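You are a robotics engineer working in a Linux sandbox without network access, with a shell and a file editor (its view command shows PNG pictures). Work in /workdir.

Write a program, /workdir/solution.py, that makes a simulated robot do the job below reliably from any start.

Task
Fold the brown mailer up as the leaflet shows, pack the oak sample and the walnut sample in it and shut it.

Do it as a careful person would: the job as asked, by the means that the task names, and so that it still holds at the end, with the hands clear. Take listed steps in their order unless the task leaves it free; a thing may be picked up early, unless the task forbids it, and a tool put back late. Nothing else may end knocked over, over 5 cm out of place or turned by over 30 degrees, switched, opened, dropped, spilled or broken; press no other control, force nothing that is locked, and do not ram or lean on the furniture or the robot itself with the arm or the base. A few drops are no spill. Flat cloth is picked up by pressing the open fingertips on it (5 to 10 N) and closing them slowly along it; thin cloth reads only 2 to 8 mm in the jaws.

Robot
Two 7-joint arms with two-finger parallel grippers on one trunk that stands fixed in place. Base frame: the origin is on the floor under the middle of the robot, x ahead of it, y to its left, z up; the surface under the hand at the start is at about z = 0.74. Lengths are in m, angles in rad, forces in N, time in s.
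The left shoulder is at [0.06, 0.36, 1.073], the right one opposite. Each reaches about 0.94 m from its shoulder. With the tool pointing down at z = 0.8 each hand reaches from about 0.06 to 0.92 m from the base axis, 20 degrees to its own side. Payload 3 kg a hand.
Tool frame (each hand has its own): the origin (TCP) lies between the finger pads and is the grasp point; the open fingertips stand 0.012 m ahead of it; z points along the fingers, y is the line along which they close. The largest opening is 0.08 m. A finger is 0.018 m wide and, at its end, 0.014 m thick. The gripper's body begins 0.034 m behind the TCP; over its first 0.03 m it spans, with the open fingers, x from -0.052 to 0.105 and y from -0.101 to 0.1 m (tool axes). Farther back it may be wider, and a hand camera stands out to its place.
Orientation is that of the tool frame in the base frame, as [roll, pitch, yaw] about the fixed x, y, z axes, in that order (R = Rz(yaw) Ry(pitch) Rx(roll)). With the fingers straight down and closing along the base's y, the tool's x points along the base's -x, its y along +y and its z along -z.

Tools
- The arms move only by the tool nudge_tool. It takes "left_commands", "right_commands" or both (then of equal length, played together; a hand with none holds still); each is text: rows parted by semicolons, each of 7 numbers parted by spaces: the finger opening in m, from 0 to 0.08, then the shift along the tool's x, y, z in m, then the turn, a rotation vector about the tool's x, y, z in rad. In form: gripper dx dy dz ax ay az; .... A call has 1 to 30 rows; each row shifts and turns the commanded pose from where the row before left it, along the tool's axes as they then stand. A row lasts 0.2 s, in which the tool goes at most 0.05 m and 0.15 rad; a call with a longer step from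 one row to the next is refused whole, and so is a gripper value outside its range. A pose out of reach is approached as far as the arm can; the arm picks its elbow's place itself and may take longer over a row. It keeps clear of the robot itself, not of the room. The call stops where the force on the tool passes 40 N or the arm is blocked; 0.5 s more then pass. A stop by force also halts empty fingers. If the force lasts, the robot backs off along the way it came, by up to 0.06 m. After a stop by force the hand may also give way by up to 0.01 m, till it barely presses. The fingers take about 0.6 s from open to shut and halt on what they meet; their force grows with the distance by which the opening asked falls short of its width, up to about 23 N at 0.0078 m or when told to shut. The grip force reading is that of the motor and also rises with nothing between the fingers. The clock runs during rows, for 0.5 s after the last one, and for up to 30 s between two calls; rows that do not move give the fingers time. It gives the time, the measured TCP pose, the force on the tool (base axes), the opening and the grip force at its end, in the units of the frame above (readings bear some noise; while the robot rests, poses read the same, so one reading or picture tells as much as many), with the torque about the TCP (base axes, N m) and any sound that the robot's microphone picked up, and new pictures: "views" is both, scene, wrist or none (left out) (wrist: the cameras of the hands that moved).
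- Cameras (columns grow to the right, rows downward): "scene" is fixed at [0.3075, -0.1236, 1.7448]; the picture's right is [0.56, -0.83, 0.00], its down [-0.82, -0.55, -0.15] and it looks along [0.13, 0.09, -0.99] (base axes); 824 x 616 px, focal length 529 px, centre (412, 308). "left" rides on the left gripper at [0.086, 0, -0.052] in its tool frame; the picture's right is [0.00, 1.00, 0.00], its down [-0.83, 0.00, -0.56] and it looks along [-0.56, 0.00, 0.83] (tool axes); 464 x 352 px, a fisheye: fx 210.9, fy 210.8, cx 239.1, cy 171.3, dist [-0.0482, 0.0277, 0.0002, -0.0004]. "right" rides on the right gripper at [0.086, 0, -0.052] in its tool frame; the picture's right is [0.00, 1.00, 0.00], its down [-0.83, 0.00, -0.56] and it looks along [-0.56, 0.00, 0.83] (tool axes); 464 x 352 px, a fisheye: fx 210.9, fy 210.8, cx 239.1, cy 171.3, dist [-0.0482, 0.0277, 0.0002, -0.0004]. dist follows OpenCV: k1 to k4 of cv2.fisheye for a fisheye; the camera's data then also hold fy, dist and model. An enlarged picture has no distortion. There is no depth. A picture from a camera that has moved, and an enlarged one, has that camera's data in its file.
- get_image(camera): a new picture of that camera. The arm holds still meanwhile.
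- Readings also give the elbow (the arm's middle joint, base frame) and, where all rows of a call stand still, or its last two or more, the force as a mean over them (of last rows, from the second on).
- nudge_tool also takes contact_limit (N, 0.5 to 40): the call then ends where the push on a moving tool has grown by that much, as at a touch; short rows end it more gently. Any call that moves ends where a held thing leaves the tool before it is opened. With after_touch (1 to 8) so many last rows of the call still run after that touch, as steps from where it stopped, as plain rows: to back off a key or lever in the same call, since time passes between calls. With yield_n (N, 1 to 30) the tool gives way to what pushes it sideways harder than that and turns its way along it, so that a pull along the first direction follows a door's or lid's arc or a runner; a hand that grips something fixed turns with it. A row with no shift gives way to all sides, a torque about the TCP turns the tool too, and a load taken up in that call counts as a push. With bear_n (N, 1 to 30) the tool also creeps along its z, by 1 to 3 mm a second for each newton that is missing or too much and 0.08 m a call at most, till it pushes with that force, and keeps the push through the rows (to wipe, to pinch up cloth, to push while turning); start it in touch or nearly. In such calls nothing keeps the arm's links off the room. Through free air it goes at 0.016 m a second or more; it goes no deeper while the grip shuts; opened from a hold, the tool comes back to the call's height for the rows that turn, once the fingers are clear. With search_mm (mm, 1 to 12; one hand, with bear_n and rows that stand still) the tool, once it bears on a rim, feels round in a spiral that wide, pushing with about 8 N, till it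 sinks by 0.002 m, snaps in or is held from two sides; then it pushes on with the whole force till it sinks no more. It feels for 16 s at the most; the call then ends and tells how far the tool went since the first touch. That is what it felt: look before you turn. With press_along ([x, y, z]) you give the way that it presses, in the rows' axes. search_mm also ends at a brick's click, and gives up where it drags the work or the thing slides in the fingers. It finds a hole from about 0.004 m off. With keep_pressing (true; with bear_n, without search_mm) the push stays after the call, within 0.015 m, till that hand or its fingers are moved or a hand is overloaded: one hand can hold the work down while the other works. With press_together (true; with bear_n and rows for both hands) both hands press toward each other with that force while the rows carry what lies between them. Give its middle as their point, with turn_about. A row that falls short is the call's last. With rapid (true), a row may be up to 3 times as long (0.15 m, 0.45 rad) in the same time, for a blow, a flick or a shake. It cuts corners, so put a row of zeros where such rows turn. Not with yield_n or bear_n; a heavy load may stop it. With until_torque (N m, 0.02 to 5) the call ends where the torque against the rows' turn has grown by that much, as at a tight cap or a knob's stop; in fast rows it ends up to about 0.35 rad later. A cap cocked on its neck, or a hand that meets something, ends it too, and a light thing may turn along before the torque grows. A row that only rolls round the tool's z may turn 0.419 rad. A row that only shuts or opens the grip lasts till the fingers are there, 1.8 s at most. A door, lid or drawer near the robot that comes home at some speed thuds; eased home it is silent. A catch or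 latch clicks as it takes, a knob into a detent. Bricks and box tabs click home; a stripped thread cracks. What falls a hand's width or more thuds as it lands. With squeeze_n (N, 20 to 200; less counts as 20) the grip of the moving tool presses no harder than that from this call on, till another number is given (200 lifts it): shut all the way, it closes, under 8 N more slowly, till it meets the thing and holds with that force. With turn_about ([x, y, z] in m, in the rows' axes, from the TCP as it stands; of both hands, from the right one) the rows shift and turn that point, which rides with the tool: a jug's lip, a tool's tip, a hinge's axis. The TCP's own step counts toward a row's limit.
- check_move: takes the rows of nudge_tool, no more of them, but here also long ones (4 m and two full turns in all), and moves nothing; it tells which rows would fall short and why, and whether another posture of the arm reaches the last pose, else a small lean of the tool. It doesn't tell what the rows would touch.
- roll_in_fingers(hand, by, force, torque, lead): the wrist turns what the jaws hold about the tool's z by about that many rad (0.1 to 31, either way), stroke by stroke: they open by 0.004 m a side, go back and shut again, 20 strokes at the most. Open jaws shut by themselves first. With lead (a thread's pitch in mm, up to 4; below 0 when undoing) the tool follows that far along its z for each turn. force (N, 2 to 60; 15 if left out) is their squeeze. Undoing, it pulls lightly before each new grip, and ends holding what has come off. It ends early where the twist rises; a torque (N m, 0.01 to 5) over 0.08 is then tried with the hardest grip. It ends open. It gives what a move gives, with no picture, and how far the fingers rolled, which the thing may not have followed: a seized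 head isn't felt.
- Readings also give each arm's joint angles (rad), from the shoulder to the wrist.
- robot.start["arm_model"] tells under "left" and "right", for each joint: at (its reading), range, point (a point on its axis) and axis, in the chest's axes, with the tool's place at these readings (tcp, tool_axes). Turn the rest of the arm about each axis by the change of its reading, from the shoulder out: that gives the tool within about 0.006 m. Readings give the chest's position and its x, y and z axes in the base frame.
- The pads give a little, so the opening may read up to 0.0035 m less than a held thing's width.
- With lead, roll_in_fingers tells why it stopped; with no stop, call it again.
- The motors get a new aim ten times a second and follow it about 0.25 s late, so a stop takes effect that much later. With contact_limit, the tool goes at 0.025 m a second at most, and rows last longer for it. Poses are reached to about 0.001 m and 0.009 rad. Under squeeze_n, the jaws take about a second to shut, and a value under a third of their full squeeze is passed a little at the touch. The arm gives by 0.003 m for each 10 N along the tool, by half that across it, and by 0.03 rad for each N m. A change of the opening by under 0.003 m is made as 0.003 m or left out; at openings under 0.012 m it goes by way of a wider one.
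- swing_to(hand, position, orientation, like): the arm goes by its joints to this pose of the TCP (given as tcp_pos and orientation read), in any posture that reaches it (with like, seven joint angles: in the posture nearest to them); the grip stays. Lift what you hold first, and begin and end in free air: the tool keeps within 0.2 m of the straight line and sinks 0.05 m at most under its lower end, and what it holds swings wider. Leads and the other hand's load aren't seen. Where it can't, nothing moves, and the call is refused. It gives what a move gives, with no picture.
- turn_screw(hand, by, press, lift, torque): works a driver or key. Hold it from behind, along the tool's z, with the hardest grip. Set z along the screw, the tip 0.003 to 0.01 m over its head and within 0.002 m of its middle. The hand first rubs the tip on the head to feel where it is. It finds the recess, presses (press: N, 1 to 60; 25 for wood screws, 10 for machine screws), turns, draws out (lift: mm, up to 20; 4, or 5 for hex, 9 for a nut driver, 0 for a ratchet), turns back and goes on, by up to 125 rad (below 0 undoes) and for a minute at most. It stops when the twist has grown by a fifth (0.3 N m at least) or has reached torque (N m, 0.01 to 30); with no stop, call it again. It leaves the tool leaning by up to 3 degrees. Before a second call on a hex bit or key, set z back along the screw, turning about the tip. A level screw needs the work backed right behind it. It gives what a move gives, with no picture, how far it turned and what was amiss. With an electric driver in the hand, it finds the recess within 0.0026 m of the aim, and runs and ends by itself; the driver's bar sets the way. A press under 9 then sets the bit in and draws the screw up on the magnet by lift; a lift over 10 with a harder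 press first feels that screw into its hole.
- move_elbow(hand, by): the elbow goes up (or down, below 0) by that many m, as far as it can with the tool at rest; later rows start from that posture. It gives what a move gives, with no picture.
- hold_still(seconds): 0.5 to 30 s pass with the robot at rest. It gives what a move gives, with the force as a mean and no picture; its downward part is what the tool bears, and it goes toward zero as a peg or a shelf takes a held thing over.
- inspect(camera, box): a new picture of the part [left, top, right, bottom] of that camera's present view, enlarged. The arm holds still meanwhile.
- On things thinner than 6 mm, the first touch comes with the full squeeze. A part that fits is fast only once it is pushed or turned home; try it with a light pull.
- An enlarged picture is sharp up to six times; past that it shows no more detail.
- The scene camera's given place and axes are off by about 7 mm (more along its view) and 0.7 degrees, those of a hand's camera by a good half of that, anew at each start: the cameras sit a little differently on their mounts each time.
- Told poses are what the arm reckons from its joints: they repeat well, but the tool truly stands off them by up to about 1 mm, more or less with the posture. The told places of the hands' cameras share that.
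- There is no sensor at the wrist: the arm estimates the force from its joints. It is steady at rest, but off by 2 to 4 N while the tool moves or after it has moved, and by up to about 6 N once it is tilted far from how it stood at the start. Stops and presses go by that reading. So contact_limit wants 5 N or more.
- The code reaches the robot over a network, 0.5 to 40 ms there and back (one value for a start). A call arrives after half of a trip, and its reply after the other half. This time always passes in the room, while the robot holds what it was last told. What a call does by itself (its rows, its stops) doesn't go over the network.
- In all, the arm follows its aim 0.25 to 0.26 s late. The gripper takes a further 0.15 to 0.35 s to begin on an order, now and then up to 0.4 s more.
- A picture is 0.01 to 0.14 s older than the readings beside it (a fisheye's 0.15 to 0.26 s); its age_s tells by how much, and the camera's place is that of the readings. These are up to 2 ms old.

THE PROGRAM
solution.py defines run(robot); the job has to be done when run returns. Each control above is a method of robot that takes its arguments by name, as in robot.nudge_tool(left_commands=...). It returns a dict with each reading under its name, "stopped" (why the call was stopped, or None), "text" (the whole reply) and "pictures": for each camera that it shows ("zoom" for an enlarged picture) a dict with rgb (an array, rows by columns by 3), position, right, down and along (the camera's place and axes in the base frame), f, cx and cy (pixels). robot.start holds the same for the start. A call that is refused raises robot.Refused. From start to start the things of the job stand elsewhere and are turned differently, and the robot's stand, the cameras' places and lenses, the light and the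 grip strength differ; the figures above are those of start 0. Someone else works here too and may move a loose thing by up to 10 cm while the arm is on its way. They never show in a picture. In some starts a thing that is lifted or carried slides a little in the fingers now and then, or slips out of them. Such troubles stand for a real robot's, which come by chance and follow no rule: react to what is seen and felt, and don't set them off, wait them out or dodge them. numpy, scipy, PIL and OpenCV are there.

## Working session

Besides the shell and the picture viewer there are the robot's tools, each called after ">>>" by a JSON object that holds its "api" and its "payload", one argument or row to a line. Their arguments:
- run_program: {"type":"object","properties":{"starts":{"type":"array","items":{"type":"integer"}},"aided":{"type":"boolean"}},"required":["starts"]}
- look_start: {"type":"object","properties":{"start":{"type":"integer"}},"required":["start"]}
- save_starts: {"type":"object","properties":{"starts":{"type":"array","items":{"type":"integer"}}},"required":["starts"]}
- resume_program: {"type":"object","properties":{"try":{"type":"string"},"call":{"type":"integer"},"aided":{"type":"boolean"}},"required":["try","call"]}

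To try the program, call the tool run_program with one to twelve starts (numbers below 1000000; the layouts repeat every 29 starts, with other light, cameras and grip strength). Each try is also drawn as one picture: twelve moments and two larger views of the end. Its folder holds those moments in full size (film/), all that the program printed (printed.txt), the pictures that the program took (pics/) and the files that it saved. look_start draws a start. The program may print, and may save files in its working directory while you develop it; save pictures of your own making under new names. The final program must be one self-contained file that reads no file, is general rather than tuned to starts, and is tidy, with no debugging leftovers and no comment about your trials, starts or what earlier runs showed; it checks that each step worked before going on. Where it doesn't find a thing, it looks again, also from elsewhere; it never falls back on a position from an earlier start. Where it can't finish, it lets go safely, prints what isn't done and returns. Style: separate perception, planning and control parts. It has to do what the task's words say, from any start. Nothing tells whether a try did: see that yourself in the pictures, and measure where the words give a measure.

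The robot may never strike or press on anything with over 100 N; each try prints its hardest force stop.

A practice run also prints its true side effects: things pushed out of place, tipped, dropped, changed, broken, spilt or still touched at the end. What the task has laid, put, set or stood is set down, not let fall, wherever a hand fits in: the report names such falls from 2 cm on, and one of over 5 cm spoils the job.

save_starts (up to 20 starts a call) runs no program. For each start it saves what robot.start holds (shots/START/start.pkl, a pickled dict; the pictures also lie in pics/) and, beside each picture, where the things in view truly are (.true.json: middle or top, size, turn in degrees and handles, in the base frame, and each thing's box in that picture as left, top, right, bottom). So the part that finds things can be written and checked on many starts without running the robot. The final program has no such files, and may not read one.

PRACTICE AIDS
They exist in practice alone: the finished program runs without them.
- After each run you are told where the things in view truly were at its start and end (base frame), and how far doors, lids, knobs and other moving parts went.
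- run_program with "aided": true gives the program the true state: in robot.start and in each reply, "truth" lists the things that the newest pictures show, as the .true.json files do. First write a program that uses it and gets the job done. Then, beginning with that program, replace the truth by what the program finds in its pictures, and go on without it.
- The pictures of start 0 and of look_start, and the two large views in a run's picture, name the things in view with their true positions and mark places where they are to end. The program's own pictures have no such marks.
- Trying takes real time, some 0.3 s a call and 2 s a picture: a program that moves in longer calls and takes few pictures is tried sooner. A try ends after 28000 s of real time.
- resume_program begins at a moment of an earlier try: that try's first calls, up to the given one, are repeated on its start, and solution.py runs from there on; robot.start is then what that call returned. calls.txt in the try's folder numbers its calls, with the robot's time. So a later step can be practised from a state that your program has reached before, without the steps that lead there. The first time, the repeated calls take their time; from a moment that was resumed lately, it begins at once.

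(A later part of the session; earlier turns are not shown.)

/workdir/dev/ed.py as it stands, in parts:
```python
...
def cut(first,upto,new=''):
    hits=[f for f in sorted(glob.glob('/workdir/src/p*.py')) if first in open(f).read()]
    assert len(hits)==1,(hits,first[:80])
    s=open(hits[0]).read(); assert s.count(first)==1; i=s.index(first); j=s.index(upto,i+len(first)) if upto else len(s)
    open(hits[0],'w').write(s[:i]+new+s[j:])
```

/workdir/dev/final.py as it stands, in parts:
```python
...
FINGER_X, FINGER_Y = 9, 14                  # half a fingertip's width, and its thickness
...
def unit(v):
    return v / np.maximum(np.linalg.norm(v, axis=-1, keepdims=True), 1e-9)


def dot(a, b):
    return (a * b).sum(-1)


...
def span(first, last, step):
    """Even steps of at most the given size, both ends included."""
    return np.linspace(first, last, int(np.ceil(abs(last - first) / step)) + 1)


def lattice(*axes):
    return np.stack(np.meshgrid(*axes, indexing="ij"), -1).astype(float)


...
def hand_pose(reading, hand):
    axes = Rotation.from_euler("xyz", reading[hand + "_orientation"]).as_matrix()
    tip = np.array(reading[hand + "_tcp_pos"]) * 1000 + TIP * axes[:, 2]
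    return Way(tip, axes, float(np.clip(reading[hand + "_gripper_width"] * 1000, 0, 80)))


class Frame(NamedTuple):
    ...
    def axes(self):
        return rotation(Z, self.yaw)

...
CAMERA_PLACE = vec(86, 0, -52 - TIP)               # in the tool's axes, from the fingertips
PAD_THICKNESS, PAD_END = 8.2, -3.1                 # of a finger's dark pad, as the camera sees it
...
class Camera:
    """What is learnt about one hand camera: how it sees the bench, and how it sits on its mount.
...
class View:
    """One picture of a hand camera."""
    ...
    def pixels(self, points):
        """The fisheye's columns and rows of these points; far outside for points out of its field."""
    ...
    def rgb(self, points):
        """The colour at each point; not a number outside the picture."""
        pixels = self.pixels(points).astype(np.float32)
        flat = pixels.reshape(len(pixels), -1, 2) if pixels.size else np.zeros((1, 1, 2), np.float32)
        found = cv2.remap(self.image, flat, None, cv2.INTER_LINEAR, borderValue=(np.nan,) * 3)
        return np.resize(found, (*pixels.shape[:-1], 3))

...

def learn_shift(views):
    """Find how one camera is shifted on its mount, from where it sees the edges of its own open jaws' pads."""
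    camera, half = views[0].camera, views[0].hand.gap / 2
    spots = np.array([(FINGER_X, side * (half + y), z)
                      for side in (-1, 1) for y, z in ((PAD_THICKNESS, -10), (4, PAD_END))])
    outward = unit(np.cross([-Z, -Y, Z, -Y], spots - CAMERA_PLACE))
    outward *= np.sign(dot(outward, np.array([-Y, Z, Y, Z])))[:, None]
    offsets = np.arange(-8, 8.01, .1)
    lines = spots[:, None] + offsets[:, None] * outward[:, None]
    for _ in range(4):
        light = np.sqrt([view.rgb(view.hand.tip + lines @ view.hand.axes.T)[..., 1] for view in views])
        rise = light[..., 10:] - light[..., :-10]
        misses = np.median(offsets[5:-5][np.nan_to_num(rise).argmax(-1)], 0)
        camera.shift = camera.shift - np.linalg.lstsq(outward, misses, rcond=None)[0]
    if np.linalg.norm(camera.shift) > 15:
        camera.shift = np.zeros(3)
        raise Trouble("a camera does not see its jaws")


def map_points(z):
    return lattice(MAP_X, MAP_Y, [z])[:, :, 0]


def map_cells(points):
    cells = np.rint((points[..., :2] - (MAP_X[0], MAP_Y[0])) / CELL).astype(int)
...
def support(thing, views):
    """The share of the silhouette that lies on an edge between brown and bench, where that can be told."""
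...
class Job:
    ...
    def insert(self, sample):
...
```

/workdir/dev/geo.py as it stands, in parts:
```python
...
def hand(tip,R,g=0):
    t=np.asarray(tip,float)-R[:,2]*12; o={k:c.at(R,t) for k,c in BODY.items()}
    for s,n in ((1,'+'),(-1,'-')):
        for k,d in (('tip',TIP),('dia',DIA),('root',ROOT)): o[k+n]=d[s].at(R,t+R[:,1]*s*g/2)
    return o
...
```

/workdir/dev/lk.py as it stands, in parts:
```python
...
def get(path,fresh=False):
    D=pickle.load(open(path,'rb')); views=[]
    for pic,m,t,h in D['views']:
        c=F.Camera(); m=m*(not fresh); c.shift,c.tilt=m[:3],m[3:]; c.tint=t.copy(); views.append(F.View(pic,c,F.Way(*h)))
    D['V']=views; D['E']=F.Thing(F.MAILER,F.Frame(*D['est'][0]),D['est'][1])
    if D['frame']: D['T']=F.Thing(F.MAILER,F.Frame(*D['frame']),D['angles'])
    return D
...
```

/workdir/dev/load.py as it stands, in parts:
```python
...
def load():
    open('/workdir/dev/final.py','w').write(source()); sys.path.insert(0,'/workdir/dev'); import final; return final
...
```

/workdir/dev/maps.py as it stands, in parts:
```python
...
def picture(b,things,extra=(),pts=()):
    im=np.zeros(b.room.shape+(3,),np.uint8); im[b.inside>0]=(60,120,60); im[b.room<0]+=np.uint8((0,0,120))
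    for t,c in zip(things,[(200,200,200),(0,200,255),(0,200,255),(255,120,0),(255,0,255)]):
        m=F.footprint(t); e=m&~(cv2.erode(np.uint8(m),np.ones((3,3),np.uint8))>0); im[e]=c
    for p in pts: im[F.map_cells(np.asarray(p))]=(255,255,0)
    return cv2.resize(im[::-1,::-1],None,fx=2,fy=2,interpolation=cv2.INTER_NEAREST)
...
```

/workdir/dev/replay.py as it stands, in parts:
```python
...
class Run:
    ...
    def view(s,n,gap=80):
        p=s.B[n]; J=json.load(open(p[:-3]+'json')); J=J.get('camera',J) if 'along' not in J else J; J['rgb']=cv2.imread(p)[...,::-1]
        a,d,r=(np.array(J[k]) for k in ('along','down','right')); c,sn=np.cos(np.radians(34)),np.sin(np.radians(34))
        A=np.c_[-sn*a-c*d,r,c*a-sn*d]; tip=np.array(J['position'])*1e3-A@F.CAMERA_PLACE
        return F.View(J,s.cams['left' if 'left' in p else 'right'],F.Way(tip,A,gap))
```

View /workdir/runs/112_start873/film.png

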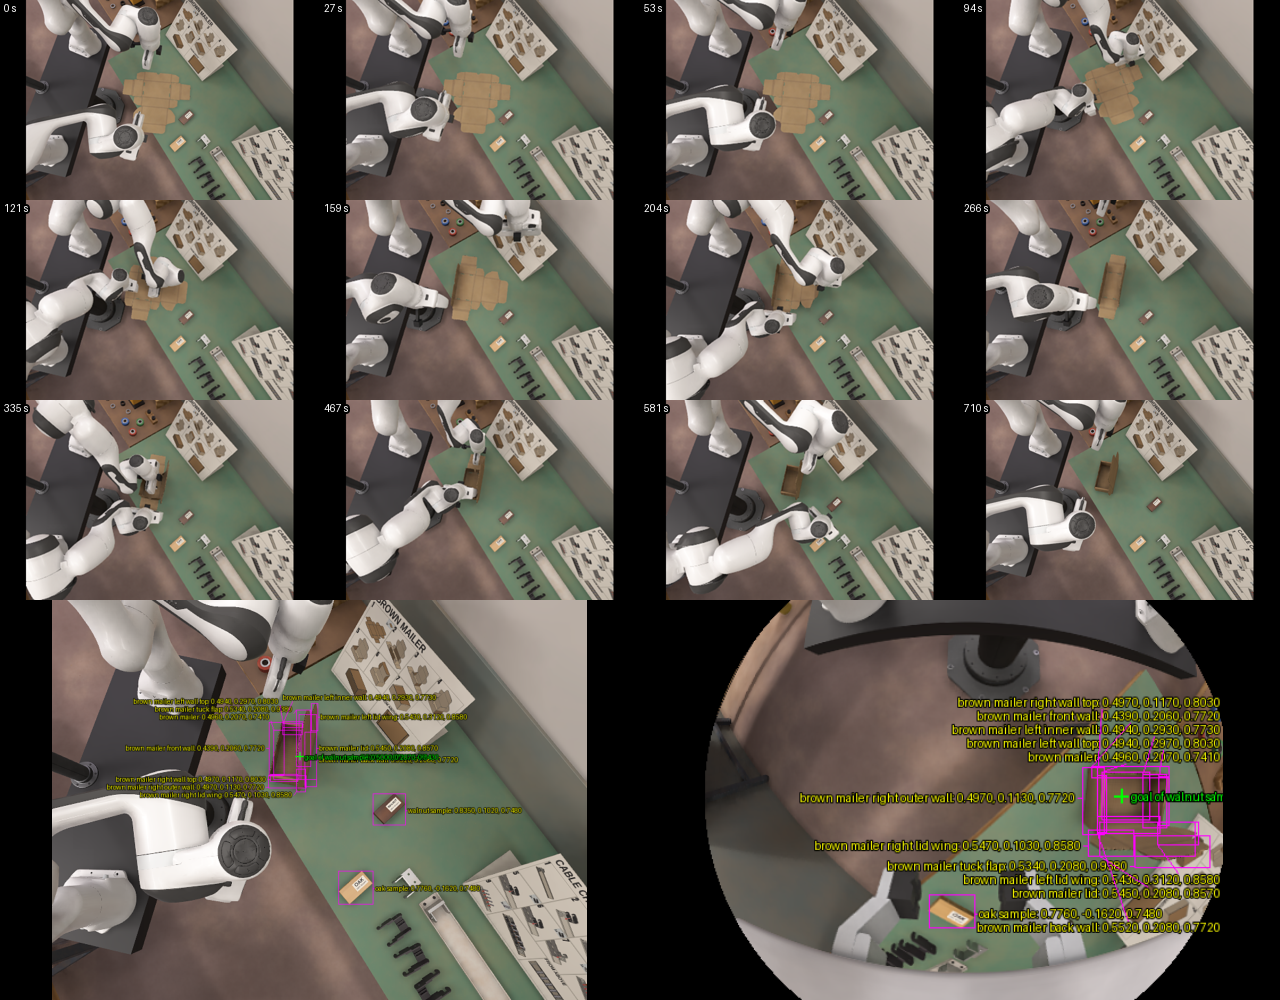

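```bash
cd /workdir; python3 - <<'E'
import json,glob,numpy as np
for L in range(29):
    out={}
    for f in glob.glob(f'shots/{L}/pics/*.true.json'):
        for t in json.load(open(f)):
            n=t.get('name','')
            if n in('oak sample','walnut sample'):
                p=np.array(t['centre'])*1000
                az=np.degrees(np.arctan2(p[1]+360,p[0]-60))
                out[n]=f"{n[:3]} {p[0]:4.0f},{p[1]:4.0f} yaw{t['yaw']:5.0f} R{np.hypot(p[0]-60,p[1]+360):.0f} L{np.hypot(p[0]-60,p[1]-360):.0f} phi{(t['yaw']-az+90)%180-90:4.0f}"
    print(L,*[out[k] for k in sorted(out)],sep=' | ')
E
sed -n '/^3[5-9][0-9] /p' runs/112_start873/calls.txt | cut -c1-100 | tr '\n' ';'; cat dev/probe_lib.py; cat dev/build.py; cat dev/ed.py
```

```text
350 602.5 s get_image;351 602.5 s get_image;352 606.0 s swing_to;353 608.6 s swing_to;354 610.9 s nudge_tool;355 611.9 s hold_still;356 611.9 s get_image;357 611.9 s get_image;358 613.9 s nudge_tool;359 615.6 s nudge_tool;360 618.8 s nudge_tool;361 620.5 s nudge_tool;362 621.6 s nudge_tool;363 624.1 s nudge_tool;364 625.2 s hold_still;365 625.2 s get_image;366 625.2 s get_image;367 628.0 s swing_to;368 629.7 s swing_to;369 630.8 s hold_still;370 630.8 s get_image;371 630.8 s get_image;372 634.0 s swing_to;373 635.3 s swing_to;374 636.3 s hold_still;375 636.4 s get_image;376 636.4 s get_image;377 640.3 s swing_to;378 643.0 s swing_to;379 644.0 s hold_still;380 644.0 s get_image;381 644.0 s get_image;382 647.8 s swing_to;383 649.4 s swing_to;384 650.5 s hold_still;385 650.5 s get_image;386 650.5 s get_image;387 651.8 s hold_still;388 651.8 s get_image;389 651.8 s get_image;390 654.8 s swing_to;391 656.0 s swing_to;392 657.0 s hold_still;393 657.0 s get_image;394 657.0 s get_image;395 661.1 s swing_to;396 663.2 s swing_to;397 664.2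 s hold_still;398 664.3 s get_image;399 664.3 s get_image;

class Probe:
    def __init__(s, robot):
        np.set_printoptions(precision=1, suppress=True, linewidth=200)
        s.robot, s.rig = robot, Rig(robot); s.arms = {h: Arm(robot.start, h) for h in HANDS} if 'arm_model' in robot.start else None
        s.look()
    def look(s):
        q = s.robot.get_image(camera='left').get('truth') or []
        q = q.get('things', q) if isinstance(q, dict) else q
        s.t = t = {a['name']: a for a in q}; m = t['brown mailer']
        s.frame = Frame(vec(*np.array(m['centre'][:2]) * 1e3, 740.3), m['yaw']); s.fw = t['brown mailer front wall']['now']; s.tilt = m['tilt']
        s.wall = np.array(t['brown mailer front wall']['centre']) * 1e3
        return s.frame
    def go(s, ways, step=40, frame=None, **k):
        s.rig.move({'right': [(frame or s.f).out(w) for w in ways]}, step, **k)
    def off(s):
        """the wall's middle from the hand's middle, along v"""
        s.look(); return (s.wall - s.rig.measured('right').tip) @ s.f.axes[:, 1]
import sys; sys.path.insert(0,'/workdir/dev'); import load
# build.py final | build.py "python statements that set OPT"
a=sys.argv[1] if len(sys.argv)>1 else ''
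s=load.source()
if a!='final': s+=open('/workdir/dev/harness.py').read().replace('#OPTIONS',a)
compile(s,'solution.py','exec'); open('/workdir/solution.py','w').write(s); print(len(s.splitlines()),'lines')
import glob
def sub(old,new,count=1):
    hits=[f for f in sorted(glob.glob('/workdir/src/p*.py')) if old in open(f).read()]
    assert len(hits)==1,(hits,old[:80])
    s=open(hits[0]).read(); assert count==0 or s.count(old)==count,(s.count(old),old[:80])
    open(hits[0],'w').write(s.replace(old,new))
def cut(first,upto,new=''):
    hits=[f for f in sorted(glob.glob('/workdir/src/p*.py')) if first in open(f).read()]
    assert len(hits)==1,(hits,first[:80])
    s=open(hits[0]).read(); assert s.count(first)==1; i=s.index(first); j=s.index(upto,i+len(first)) if upto else len(s)
    open(hits[0],'w').write(s[:i]+new+s[j:])Traceback (most recent call last):
  File "<stdin>", line 6, in <module>
AttributeError: 'str' object has no attribute 'get'
```

>>> {"api": "save_starts", "payload": {
  "starts": [5020,5021,5022,5023,5024,5025,5026,5027,5028,5029,5030,5031,5032,5033,5034,5035,5036,5037,5038,5039]
}}

```text
shots/5020: start.pkl, pics/000_scene.true.json, pics/000_right.true.json, pics/000_left.true.json
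shots/5021: start.pkl, pics/000_scene.true.json, pics/000_right.true.json, pics/000_left.true.json
shots/5022: start.pkl, pics/000_scene.true.json, pics/000_right.true.json, pics/000_left.true.json
shots/5023: start.pkl, pics/000_scene.true.json, pics/000_right.true.json, pics/000_left.true.json
shots/5024: start.pkl, pics/000_scene.true.json, pics/000_right.true.json, pics/000_left.true.json
shots/5025: start.pkl, pics/000_scene.true.json, pics/000_right.true.json, pics/000_left.true.json
shots/5026: start.pkl, pics/000_scene.true.json, pics/000_right.true.json, pics/000_left.true.json
shots/5027: start.pkl, pics/000_scene.true.json, pics/000_right.true.json, pics/000_left.true.json
shots/5028: start.pkl, pics/000_scene.true.json, pics/000_right.true.json, pics/000_left.true.json
shots/5029: start.pkl, pics/000_scene.true.json, pics/000_right.true.json, pics/000_left.true.json
shots/5030: start.pkl, pics/000_scene.true.json, pics/000_right.true.json, pics/000_left.true.json
shots/5031: start.pkl, pics/000_scene.true.json, pics/000_right.true.json, pics/000_left.true.json
shots/5032: start.pkl, pics/000_scene.true.json, pics/000_right.true.json, pics/000_left.true.json
shots/5033: start.pkl, pics/000_scene.true.json, pics/000_right.true.json, pics/000_left.true.json
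shots/5034: start.pkl, pics/000_scene.true.json, pics/000_right.true.json, pics/000_left.true.json
shots/5035: start.pkl, pics/000_scene.true.json, pics/000_right.true.json, pics/000_left.true.json
shots/5036: start.pkl, pics/000_scene.true.json, pics/000_right.true.json, pics/000_left.true.json
shots/5037: start.pkl, pics/000_scene.true.json, pics/000_right.true.json, pics/000_left.true.json
shots/5038: start.pkl, pics/000_scene.true.json, pics/000_right.true.json, pics/000_left.true.json
shots/5039: start.pkl, pics/000_scene.true.json, pics/000_right.true.json, pics/000_left.true.json
```

>>> {"api": "save_starts", "payload": {
  "starts": [5040,5041,5042,5043,5044,5045,5046,5047,5048,5049,5050,5051,5052,5053,5054,5055,5056,5057,891,297]
}}

```text
shots/5040: start.pkl, pics/000_scene.true.json, pics/000_right.true.json, pics/000_left.true.json
shots/5041: start.pkl, pics/000_scene.true.json, pics/000_right.true.json, pics/000_left.true.json
shots/5042: start.pkl, pics/000_scene.true.json, pics/000_right.true.json, pics/000_left.true.json
shots/5043: start.pkl, pics/000_scene.true.json, pics/000_right.true.json, pics/000_left.true.json
shots/5044: start.pkl, pics/000_scene.true.json, pics/000_right.true.json, pics/000_left.true.json
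shots/5045: start.pkl, pics/000_scene.true.json, pics/000_right.true.json, pics/000_left.true.json
shots/5046: start.pkl, pics/000_scene.true.json, pics/000_right.true.json, pics/000_left.true.json
shots/5047: start.pkl, pics/000_scene.true.json, pics/000_right.true.json, pics/000_left.true.json
shots/5048: start.pkl, pics/000_scene.true.json, pics/000_right.true.json, pics/000_left.true.json
shots/5049: start.pkl, pics/000_scene.true.json, pics/000_right.true.json, pics/000_left.true.json
shots/5050: start.pkl, pics/000_scene.true.json, pics/000_right.true.json, pics/000_left.true.json
shots/5051: start.pkl, pics/000_scene.true.json, pics/000_right.true.json, pics/000_left.true.json
shots/5052: start.pkl, pics/000_scene.true.json, pics/000_right.true.json, pics/000_left.true.json
shots/5053: start.pkl, pics/000_scene.true.json, pics/000_right.true.json, pics/000_left.true.json
shots/5054: start.pkl, pics/000_scene.true.json, pics/000_right.true.json, pics/000_left.true.json
shots/5055: start.pkl, pics/000_scene.true.json, pics/000_right.true.json, pics/000_left.true.json
shots/5056: start.pkl, pics/000_scene.true.json, pics/000_right.true.json, pics/000_left.true.json
shots/5057: start.pkl, pics/000_scene.true.json, pics/000_right.true.json, pics/000_left.true.json
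shots/891: start.pkl, pics/000_scene.true.json, pics/000_right.true.json, pics/000_left.true.json
shots/297: start.pkl, pics/000_scene.true.json, pics/000_right.true.json, pics/000_left.true.json
```

```bash
cd /workdir; python3 - <<'E'
import json,glob,numpy as np
for L in range(29):
    out={}
    for f in glob.glob(f'shots/{L}/pics/*.true.json'):
        T=json.load(open(f)); T=T if isinstance(T,list) else T['things']
        for t in T:
            n=t.get('name','')
            if n in('oak sample','walnut sample'):
                p=np.array(t['centre'])*1000
                az=np.degrees(np.arctan2(p[1]+360,p[0]-60))
                out[n]=f"{n[:3]} {p[0]:4.0f},{p[1]:4.0f} yaw{t['yaw']:5.0f} R{np.hypot(p[0]-60,p[1]+360):.0f} L{np.hypot(p[0]-60,p[1]-360):.0f} phi{(t['yaw']-az+90)%180-90:4.0f}"
    print(L,*[out[k] for k in sorted(out)],sep=' | ')
E
python3 - <<'E'
import pickle
S=pickle.load(open('/workdir/shots/891/start.pkl','rb')); print(S.keys(), S['pictures'].keys(), S['pictures']['left'].keys(), S['left_gripper_width'])
E
cat /workdir/dev/lk.py | head -20
```

```text
0 | oak  394,-258 yaw   83 R349 L702 phi  66 | wal  621,-184 yaw  -27 R588 L781 phi -44
1 | oak  474,-322 yaw    7 R416 L798 phi   2 | wal  594,-222 yaw  -96 R552 L790 phi  70
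2 | oak  383,-144 yaw  -51 R389 L599 phi -85 | wal  632,-129 yaw  123 R617 L753 phi -79
3 | oak  776,-162 yaw   53 R743 L886 phi  38 | wal  799,  10 yaw   55 R826 L818 phi  28
4 | oak  367,-238 yaw   33 R330 L672 phi  11 | wal  626, -66 yaw -103 R638 L708 phi  50
5 | oak  518,-194 yaw -164 R487 L719 phi  -4 | wal  715, -66 yaw  160 R718 L781 phi -44
6 | oak  425,-201 yaw  -39 R398 L669 phi -63 | wal  717,-251 yaw  143 R666 L897 phi -46
7 | oak  402,-104 yaw   33 R427 L576 phi  -4 | wal  722, -66 yaw  156 R724 L787 phi -48
8 | oak  429, -12 yaw  146 R507 L524 phi -77 | wal  481,-163 yaw -159 R465 L671 phi  -4
9 | oak  399,-235 yaw   75 R361 L685 phi  55 | wal  525,-225 yaw   -5 R484 L747 phi -21
10 | oak  544, -87 yaw  -79 R556 L659 phi  72 | wal  442,-185 yaw  109 R420 L666 phi  84
11 | oak  459, -56 yaw -164 R502 L576 phi -21 | wal  655, -41 yaw  -11 R675 L718 phi -39
12 | oak  373,-138 yaw  -80 R384 L588 phi  65 | wal  610,-195 yaw   18 R574 L781 phi   1
13 | oak  418,-187 yaw   -9 R398 L654 phi -35 | wal  632,-148 yaw -121 R610 L765 phi  39
14 | oak  383,-239 yaw  177 R345 L681 phi -24 | wal  598,-225 yaw  -90 R555 L795 phi  76
15 | oak  390,-140 yaw -173 R397 L599 phi -27 | wal  553, -64 yaw   14 R575 L650 phi -17
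16 | oak  364,-208 yaw  153 R340 L644 phi -54 | wal  506,-146 yaw -177 R495 L675 phi -23
17 | oak  319,-216 yaw  -35 R296 L632 phi -64 | wal  461,-228 yaw   96 R422 L712 phi  78
18 | oak  421,-269 yaw  -90 R372 L725 phi  76 | wal  674,-270 yaw   26 R621 L880 phi  18
19 | oak  400, -85 yaw  172 R437 L560 phi -47 | wal  363,-205 yaw  136 R340 L641 phi -71
20 | oak  421,-160 yaw  110 R413 L633 phi  81 | wal  618, -53 yaw   91 R637 L694 phi  62
21 | oak  455,-156 yaw -106 R445 L650 phi  47 | wal  726, -13 yaw  176 R751 L763 phi -32
22 | oak  363,-188 yaw   91 R348 L626 phi  61 | wal  572,-227 yaw   92 R529 L779 phi  77
23 | oak  489,-159 yaw   49 R474 L673 phi  24 | wal  667, -83 yaw   80 R667 L751 phi  55
24 | oak  421,-183 yaw  -78 R402 L652 phi  76 | wal  555, -85 yaw   36 R566 L666 phi   7
25 | oak  347,-199 yaw -169 R329 L628 phi -18 | wal  481,-196 yaw  137 R452 L697 phi -64
26 | oak  389,-181 yaw   69 R375 L633 phi  40 | wal  571, -81 yaw  158 R582 L675 phi -51
27 | oak  388,-192 yaw -150 R369 L642 phi   3 | wal  453, -84 yaw -170 R480 L593 phi -25
28 | oak  554,-238 yaw  164 R509 L776 phi -30 | wal  504,-154 yaw  174 R489 L679 phi -31
dict_keys(['stopped', 'text', 'time', 'left_tcp_pos', 'left_orientation', 'left_force', 'left_ft_torque', 'left_gripper_width', 'left_finger_force', 'left_joint angles', 'left_elbow', 'right_tcp_pos', 'right_orientation', 'right_force', 'right_ft_torque', 'right_gripper_width', 'right_finger_force', 'right_joint angles', 'right_elbow', 'chest position', 'chest axes', 'pictures', 'arm_model']) dict_keys(['scene', 'right', 'left']) dict_keys(['position', 'right', 'down', 'along', 'f', 'cx', 'cy', 'fy', 'dist', 'model', 'age_s', 'rgb']) 0.08
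import sys,pickle,glob,numpy as np,cv2
sys.path.insert(0,'/workdir/dev'); import load; F=load.load()
def get(path,fresh=False):
    D=pickle.load(open(path,'rb')); views=[]
    for pic,m,t,h in D['views']:
        c=F.Camera(); m=m*(not fresh); c.shift,c.tilt=m[:3],m[3:]; c.tint=t.copy(); views.append(F.View(pic,c,F.Way(*h)))
    D['V']=views; D['E']=F.Thing(F.MAILER,F.Frame(*D['est'][0]),D['est'][1])
    if D['frame']: D['T']=F.Thing(F.MAILER,F.Frame(*D['frame']),D['angles'])
    return D
def draw(things,views,name='/tmp/d.png',sc=2,cols=2):
    ims=[]
    for v in views:
        im=cv2.resize(np.ascontiguousarray(v.picture['rgb'][...,::-1]),None,fx=sc,fy=sc,interpolation=cv2.INTER_CUBIC)
        for t,col in zip(things,[(0,0,255),(255,255,0),(255,0,255),(0,255,255)]):
            _,p,s=F.silhouette(t,v)
            for q in v.pixels(p): cv2.circle(im,(int((q[0]+.5)*sc),int((q[1]+.5)*sc)),1,col,-1)
        ims.append(im)
    while len(ims)%cols: ims.append(ims[0]*0)
    cv2.imwrite(name,np.vstack([np.hstack(ims[i:i+cols]) for i in range(0,len(ims),cols)]))
```

```bash
cd /workdir; cp -r src dev/src_112; python3 - <<'E'
import sys; sys.path.insert(0,'dev')
from ed import *
cut('def learn_shift(views):','def map_points(z):','''def learn_shift(views):
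    """Find how one camera is shifted on its mount, from where it sees the edges of its own open jaws' pads."""
    camera, half = views[0].camera, views[0].hand.gap / 2
    spots = np.array([(FINGER_X, side * (half + y), z)
                      for side in (-1, 1) for y, z in ((PAD_THICKNESS, -10), (4, PAD_END))])
    outward = unit(np.cross([-Z, -Y, Z, -Y], spots - CAMERA_PLACE))
    outward *= np.sign(dot(outward, np.array([-Y, Z, Y, Z])))[:, None]

    def light(points):
        return np.sqrt([view.rgb(view.hand.tip + points @ view.hand.axes.T)[..., 1] for view in views])

    trials = lattice(*[span(-18, 18, 1.2)] * 3).reshape(-1, 1, 3) - camera.shift
    pads = np.max([light(spots - depth * outward - trials) for depth in (1, 3)], 0)
    contrast = np.nan_to_num(np.log(light(spots + outward - trials) / pads)).mean(0)
    camera.shift = camera.shift + trials[np.minimum(contrast, .4).sum(-1).argmax(), 0]
    offsets = np.arange(-3, 3.01, .1)
    for _ in range(3):
        lines = light(spots[:, None] + offsets[:, None] * outward[:, None])
        misses = np.median(offsets[5:-5][np.nan_to_num(lines[..., 10:] - lines[..., :-10]).argmax(-1)], 0)
        camera.shift = camera.shift - np.linalg.lstsq(outward, misses, rcond=None)[0]
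    return abs(misses).max()


''')
E
cat > dev/tshift.py <<'E'
import sys,time; sys.path.insert(0,'/workdir/dev')
from lk import *
np.set_printoptions(precision=1,suppress=True,linewidth=200)
ims=[];res=[]
for d in sorted(glob.glob('/workdir/shots/*'),key=lambda s:int(s.split('/')[-1])):
    S=pickle.load(open(d+'/start.pkl','rb'))
    for h in F.HANDS:
        w=F.View(S['pictures'][h],F.Camera(),F.hand_pose(S,h)); t=time.time()
        m=F.learn_shift([w]); t=time.time()-t
        res.append((d.split('/')[-1],h,w.camera.shift,m))
        im=np.ascontiguousarray(w.picture['rgb'][...,::-1]); im=cv2.resize(im,None,fx=2,fy=2,interpolation=cv2.INTER_CUBIC)
        spots=np.array([(F.FINGER_X, side*(40+y), z) for side in (-1,1) for y,z in ((F.PAD_THICKNESS,-10),(4,F.PAD_END))])
        P=w.pixels(w.hand.tip+spots@w.hand.axes.T)*2+1
        for p in P: cv2.circle(im,tuple(int(x) for x in p),2,(0,0,255),-1)
        c=[P[:2].mean(0).astype(int),P[2:].mean(0).astype(int)]
        tile=np.hstack([im[y-35:y+35,x-32:x+32] for x,y in c]).copy(); cv2.putText(tile,d.split('/')[-1]+h[0],(2,10),0,.35,(0,255,255)); ims.append(cv2.copyMakeBorder(tile,1,1,1,1,0))
sh=np.array([r[2] for r in res]); print(t,len(res),sh.mean(0),sh.std(0),abs(sh).max(0))
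for r in res:
    if r[3]>.3 or abs(r[2]).max()>8: print(*r)
while len(ims)%12: ims.append(ims[0]*0)
cv2.imwrite('/workdir/dev/tshift.png',np.vstack([np.hstack(ims[i:i+12]) for i in range(0,len(ims),12)]))
E
python3 dev/tshift.py
```

```text
0.05422401428222656 186 [-1.6  0.4  0.5] [3.3 2.5 4.5] [10.8  6.7 11.1]
1 right [ 6.4 -2.9 -0.5] 0.400000000000003
2 left [-6.4 -0.5  8.4] 0.09999999999999742
5 left [ 0.8  1.4 -0.8] 0.5000000000000031
5 right [ 2.1  1.5 -4.9] 1.400000000000004
7 right [-2.1  0.4 -3. ] 1.3000000000000043
9 left [ 3.  -2.9 -4.5] 0.30000000000000293
10 right [-2.   5.9 -5.7] 1.1000000000000032
11 left [-5.9 -3.1  1.3] 0.30000000000000293
14 right [-9.4  3.6 10.7] 0.20000000000000284
15 left [-1.8 -2.  -7.1] 0.400000000000003
17 right [-2.  -0.5 -1.6] 1.0999999999999983
18 right [ 1.7  2.6 -3.2] 0.30000000000000293
19 left [-6.3  3.3  3.5] 1.1999999999999984
20 left [-1.5 -0.8  9.4] 0.10000000000000275
21 left [-3.9 -4.7  1.1] 1.1999999999999984
21 right [-3.1 -1.5  0.9] 0.30000000000000293
22 right [-8.  -0.2  4.8] 0.30000000000000293
23 left [ 1.3  3.2 -1.8] 0.5999999999999979
23 right [ 2.1  1.7 -1.9] 0.30000000000000293
24 left [-9.6  0.3 10.1] 0.4999999999999978
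24 right [-2.8 -1.  -0.6] 0.5999999999999979
25 right [-0.   0.2  4.4] 0.3999999999999977
26 left [0.9 1.2 2.8] 0.400000000000003
27 left [-7.1  1.5 10. ] 0.10000000000000275
29 left [-6.3  4.9  1.8] 0.6000000000000032
30 right [-1.1  0.8 -2. ] 0.8000000000000034
32 left [-1.6 -2.6  2.6] 1.3999999999999986
32 right [-0.5  5.5 -3. ] 0.400000000000003
297 left [-4.9 -5.8 11.1] 0.3999999999999977
891 right [-10.8   5.    7.5] 0.400000000000003
5000 right [-1.7 -4.   3.6] 0.5000000000000031
5001 left [-1.6 -3.1  1.5] 0.5000000000000031
5004 right [-3.8 -2.9 -2.9] 0.30000000000000293
5005 left [-4.   2.2  6.9] 0.4999999999999978
5006 left [-0.4 -0.1 -0.8] 1.0999999999999983
5007 right [-8.8  2.8  9.9] 0.10000000000000275
5008 right [-2.8  2.8  8.1] 0.10000000000000275
5009 right [-1.5 -2.8  5.2] 0.5000000000000031
5010 right [-0.5  4.7 -8.7] 0.10000000000000275
5011 left [ 0.4 -1.6 -6.1] 2.5000000000000053
5012 left [-0.6  0.8  7.3] 0.400000000000003
5013 left [ 0.4 -3.   8.8] 0.10000000000000275
5013 right [-8.8 -0.3 10.8] 0.20000000000000284
5017 right [-1.2  1.4 -4.5] 2.3000000000000043
5018 left [-3.5  0.8  1.4] 0.400000000000003
5018 right [-1.9 -3.1  2.5] 1.4999999999999987
5020 right [2.3 3.5 1.5] 0.30000000000000293
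5021 left [ 0.   1.6 -1.3] 1.2999999999999985
5022 left [-2.6  0.8  3.9] 0.6000000000000032
5022 right [-5.4  2.9  8.5] 0.1999999999999975
5023 right [-0.6 -2.5  2.6] 0.3999999999999977
5024 left [-0.1  1.1 -2.7] 0.400000000000003
5025 right [ 1.2  4.1 -1.3] 0.400000000000003
5026 right [-4.   4.3  4.4] 0.799999999999998
5028 left [-3.3  5.6  0.5] 0.30000000000000293
5031 right [0.3 2.8 1.5] 0.699999999999998
5033 left [ 0.5  0.2 -4.9] 0.30000000000000293
5034 left [-5.   1.   4.5] 0.3999999999999977
5037 left [-7.2 -1.5  4.1] 1.1999999999999984
5038 right [-3.8 -1.9  2.8] 0.8999999999999981
5039 left [-5.6 -1.3  6.1] 0.30000000000000293
5039 right [-5.4  1.3  9.2] 0.30000000000000293
5040 left [ 1.4  0.4 -9.2] 0.799999999999998
5042 left [-0.9 -2.2 -2.7] 0.30000000000000293
5045 left [-0.7 -0.8  0.9] 0.30000000000000293
5046 left [ 0.1  2.3 -7.9] 0.5000000000000031
5047 right [-1.2 -2.6  6.3] 0.4999999999999978
5049 left [ 1.5 -0.3 -1.7] 0.4999999999999978
5050 left [-4.4 -0.4 -0.5] 0.3999999999999977
5052 left [-5.2 -1.2  3.9] 1.0000000000000036
5052 right [-5.1  6.   9.2] 0.1999999999999975
5053 right [-0.5 -0.3  0.7] 0.30000000000000293
5054 left [ 2.8  1.3 -3.7] 0.400000000000003
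5054 right [-7.6 -0.2  8.7] 0.2999999999999976
5055 left [-2.  -1.4 -2.3] 1.2000000000000037
5055 right [-1.3 -1.3 -1.8] 0.6000000000000032
5056 right [-0.1 -3.1 -2.7] 0.30000000000000293
```

View /workdir/dev/tshift.png

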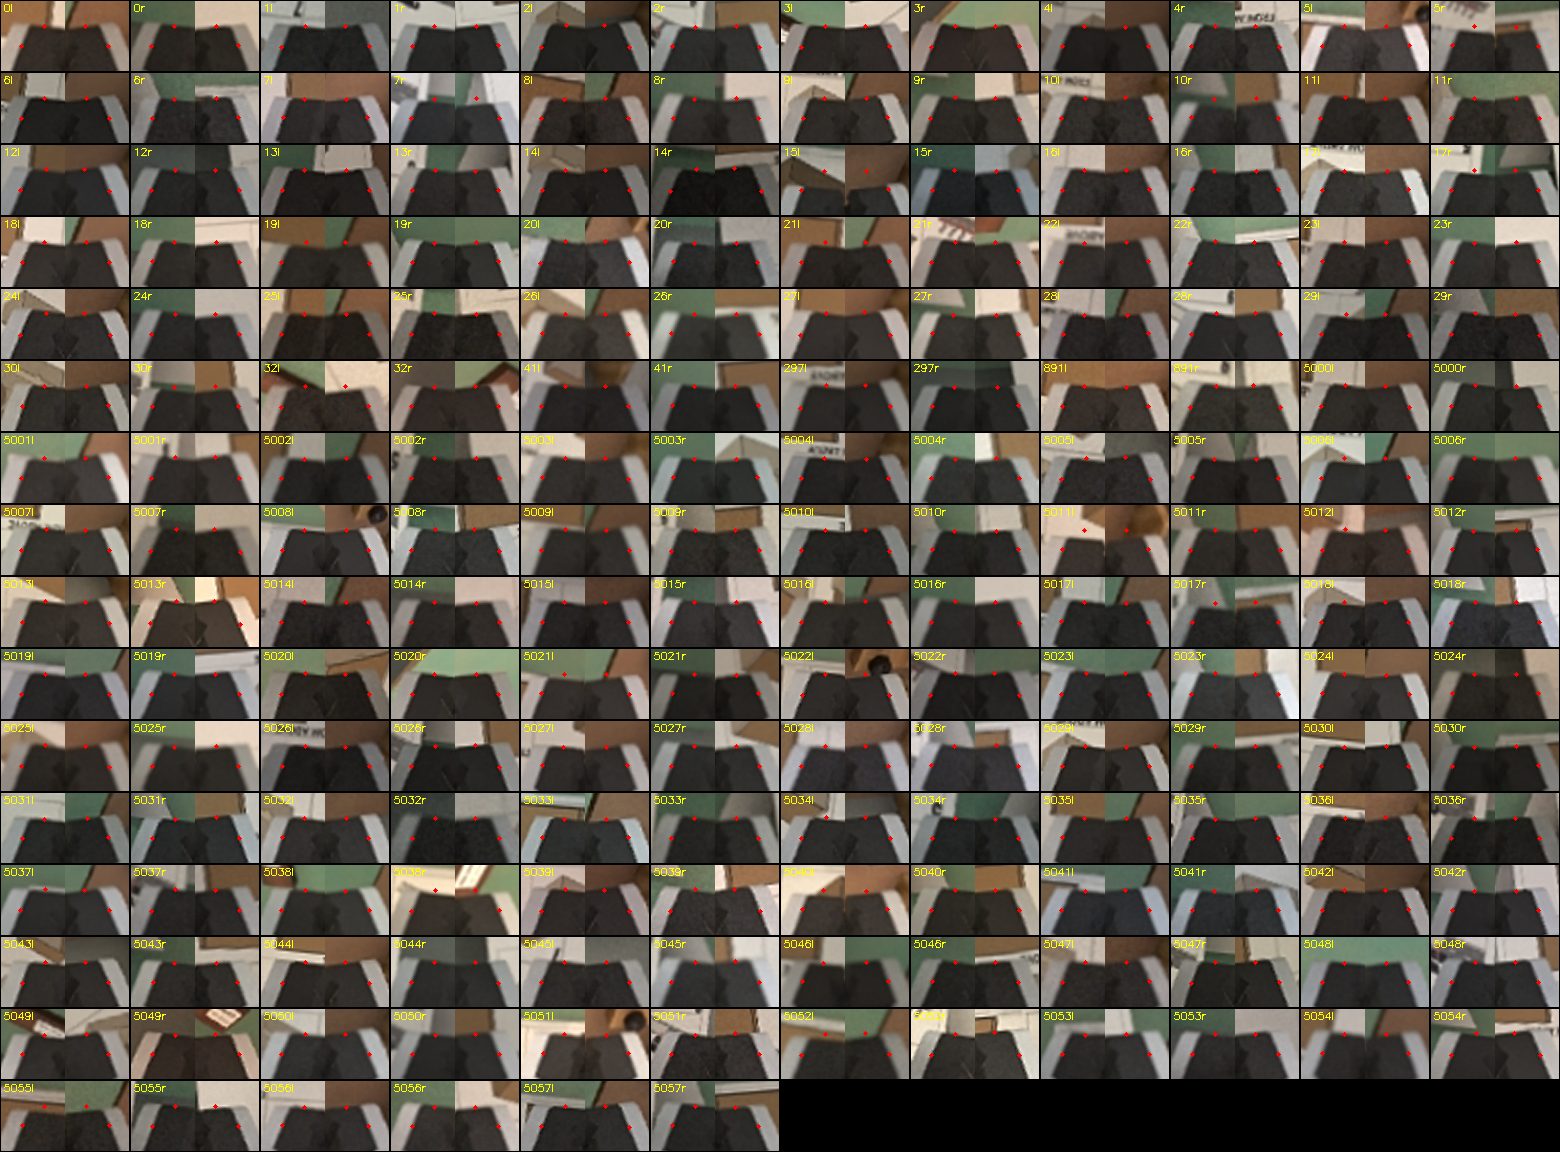

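```bash
cd /workdir; python3 - <<'E'
import sys; sys.path.insert(0,'dev')
from ed import *
cut('    trials = lattice(*[span(-18','    for _ in range(3):\n        lines','''    trials = lattice(*[span(-18, 18, 1.2)] * 3).reshape(-1, 1, 3) - camera.shift
    pads = np.log(np.max([light(spots - depth * outward - trials) for depth in (1, 3)], 0))
    merit = np.minimum(np.log(light(spots + outward - trials)) - pads, .4) - pads
    camera.shift = camera.shift + trials[np.nanargmax(merit.sum((0, 2))), 0]
    offsets = np.arange(-2, 2.01, .1)
''')
E
python3 dev/tshift.py | awk 'NR==1 || $NF>.55'
cat > dev/tshift2.py <<'E'
import sys,os; sys.path.insert(0,'/workdir/dev')
from replay import *
for d in sorted(glob.glob('/workdir/runs/112_*')+glob.glob('/workdir/runs/106_*')+glob.glob('/workdir/runs/105_*')):
    R=Run(os.path.basename(d))
    V=[R.view(R.cal+i) for i in (3,4,7,8,11,12)]
    first=[]
    for h,n in zip(F.HANDS,(5,6)):
        w=R.view(n); w.camera=F.Camera(); F.learn_shift([w]); first.append(np.linalg.norm(w.camera.shift-R.cams[h].shift).round(1))
    print(os.path.basename(d),*[(c.shift) for c in R.cams.values()],min(round(float(F.support(R.sc.mailer,[v])),2) for v in V),*first)
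E
python3 dev/tshift2.py
```

```text
0.06743526458740234 186 [ 2.3  0.8 -0.8] [7.  3.  5.3] [20.5 11.8 16.5]
15 right [10.   5.1 -1. ] 0.5999999999999988
16 left [ 19.6  -3.2 -11.6] 1.4999999999999996
20 left [6.4 4.1 9.8] 1.2999999999999994
23 right [ 2.1  1.7 -1.6] 0.5999999999999988
24 right [ 5.1  4.2 -2. ] 1.300000000000003
26 left [8.9 6.3 2.7] 0.5999999999999988
26 right [15.4  1.8 -9.9] 0.7000000000000024
29 left [-6.3  4.9  1.8] 0.6000000000000023
30 right [-1.2  0.7 -2. ] 0.8000000000000025
5001 left [16.  -3.7 -7.6] 1.500000000000003
5006 left [-0.5 -0.1 -0.9] 1.2000000000000028
5006 right [2.7 6.2 1.1] 0.899999999999999
5008 right [17.7  1.8  0.6] 1.4999999999999996
5009 right [17.  -3.6 -3.3] 1.2999999999999994
5011 left [ 20.5  -3.6 -13.4] 1.4999999999999996
5011 right [12.   0.5 -9.2] 1.4999999999999996
5016 left [16.4  6.3 -4. ] 1.4999999999999996
5018 left [14.1  0.8 -6.7] 0.8000000000000025
5021 right [10.4  1.3 -4.6] 0.8000000000000025
5023 left [14.1 -0.3 -3.1] 0.6000000000000023
5023 right [7.2 2.5 2.9] 0.9000000000000026
5025 left [17.6  1.8 -1.3] 0.5999999999999988
5026 right [-3.7  4.3  3.3] 1.300000000000003
5035 right [ 16.9   4.4 -12.9] 1.0000000000000027
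5037 left [12.2 -3.4 -3.9] 1.4999999999999996
5038 right [-3.7 -2.   2.7] 1.0000000000000027
5040 left [ 1.6  0.4 -9.3] 0.9000000000000026
5043 right [11.   3.7 -4.8] 0.5999999999999988
5053 right [7.6 4.9 0.9] 1.3999999999999995
105_start290 [ 0.8 -2.5  0.8] [ 5.5 -1.7 -3.4] 0.95 20.2 0.2
105_start291 [-2.3  8.2  5.1] [-0.3 -0.8 -0.6] 0.95 23.6 20.1
105_start292 [-1.8 -2.9 -1.5] [ 2.2 -3.5 -8.7] 0.78 20.1 0.4
105_start293 [0.2 1.7 2.4] [-5.6  2.2  3.8] 0.83 0.0 0.1
105_start295 [-3.5 -1.9 -3.7] [-4.5  0.6  3.4] 0.94 19.2 18.6
105_start297 [-5.  -5.8 10.6] [ 0.6  0.6 -7.2] 0.9 0.2 0.0
105_start298 [-6.9 -4.3  2.4] [1.9 0.7 1.3] 0.88 18.6 0.3
105_start299 [-3.4  2.8  1.5] [-9.4 -3.   6.6] 0.94 19.2 17.6
105_start301 [ 3.8 -0.2 -2.9] [-3.1 -1.4  5.9] 0.93 0.1 19.0
105_start302 [-4.8  0.9  3.7] [-1.7  0.6  5.1] 0.94 19.3 22.6
105_start306 [ 2.6  3.3 -7.6] [-0.8  1.5  0.5] 0.92 12.1 19.6
105_start313 [-1.6 -1.7 -2.8] [-0.9  0.1 -3.7] 0.89 19.4 19.4
106_start584 [ 2.4  0.2 -1.6] [-3.7  0.1 -1.8] 0.95 9.3 19.3
106_start586 [-4.8  3.5 -2.8] [ 0.3 -1.4  3.6] 0.94 18.4 0.3
106_start590 [-2.8 -0.2 -0.1] [-1.7  1.  -3.4] 0.94 0.0 0.3
106_start593 [-8.   1.7  2.4] [-2.4  4.4  4.5] 0.94 17.4 23.5
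106_start594 [-0.8  3.5  3.4] [-0.2  5.3 -4.4] 0.94 20.6 20.1
106_start595 [-2.6  0.2  0.2] [-0.9 -1.7 -5.4] 0.95 19.3 20.1
106_start597 [-1.6  1.4  1.3] [ 0.1 -3.5 -4.7] 0.93 19.3 21.0
106_start607 [ 1.7 -0.3 -0.1] [ 4.6 -0.  -4.7] 0.93 0.2 0.3
106_start608 [-0.1 -0.5  2. ] [-5.4 -0.1  0. ] 0.95 20.8 18.8
112_start873 [-4.2  3.1  3.4] [-0.   3.7  1.5] 0.86 10.0 0.0
112_start882 [-0.6  0.4 -6.1] [ 0.7  1.7 -0. ] 0.92 20.9 0.0Traceback (most recent call last):
  File "/workdir/dev/tshift2.py", line 8, in <module>
    w=R.view(n); w.camera=F.Camera(); F.learn_shift([w]); first.append(np.linalg.norm(w.camera.shift-R.cams[h].shift).round(1))
  File "/workdir/dev/replay.py", line 14, in view
    p=s.B[n]; J=json.load(open(p[:-3]+'json')); J=J.get('camera',J) if 'along' not in J else J; J['rgb']=cv2.imread(p)[...,::-1]
      ~~~^^^
KeyError: 6
```

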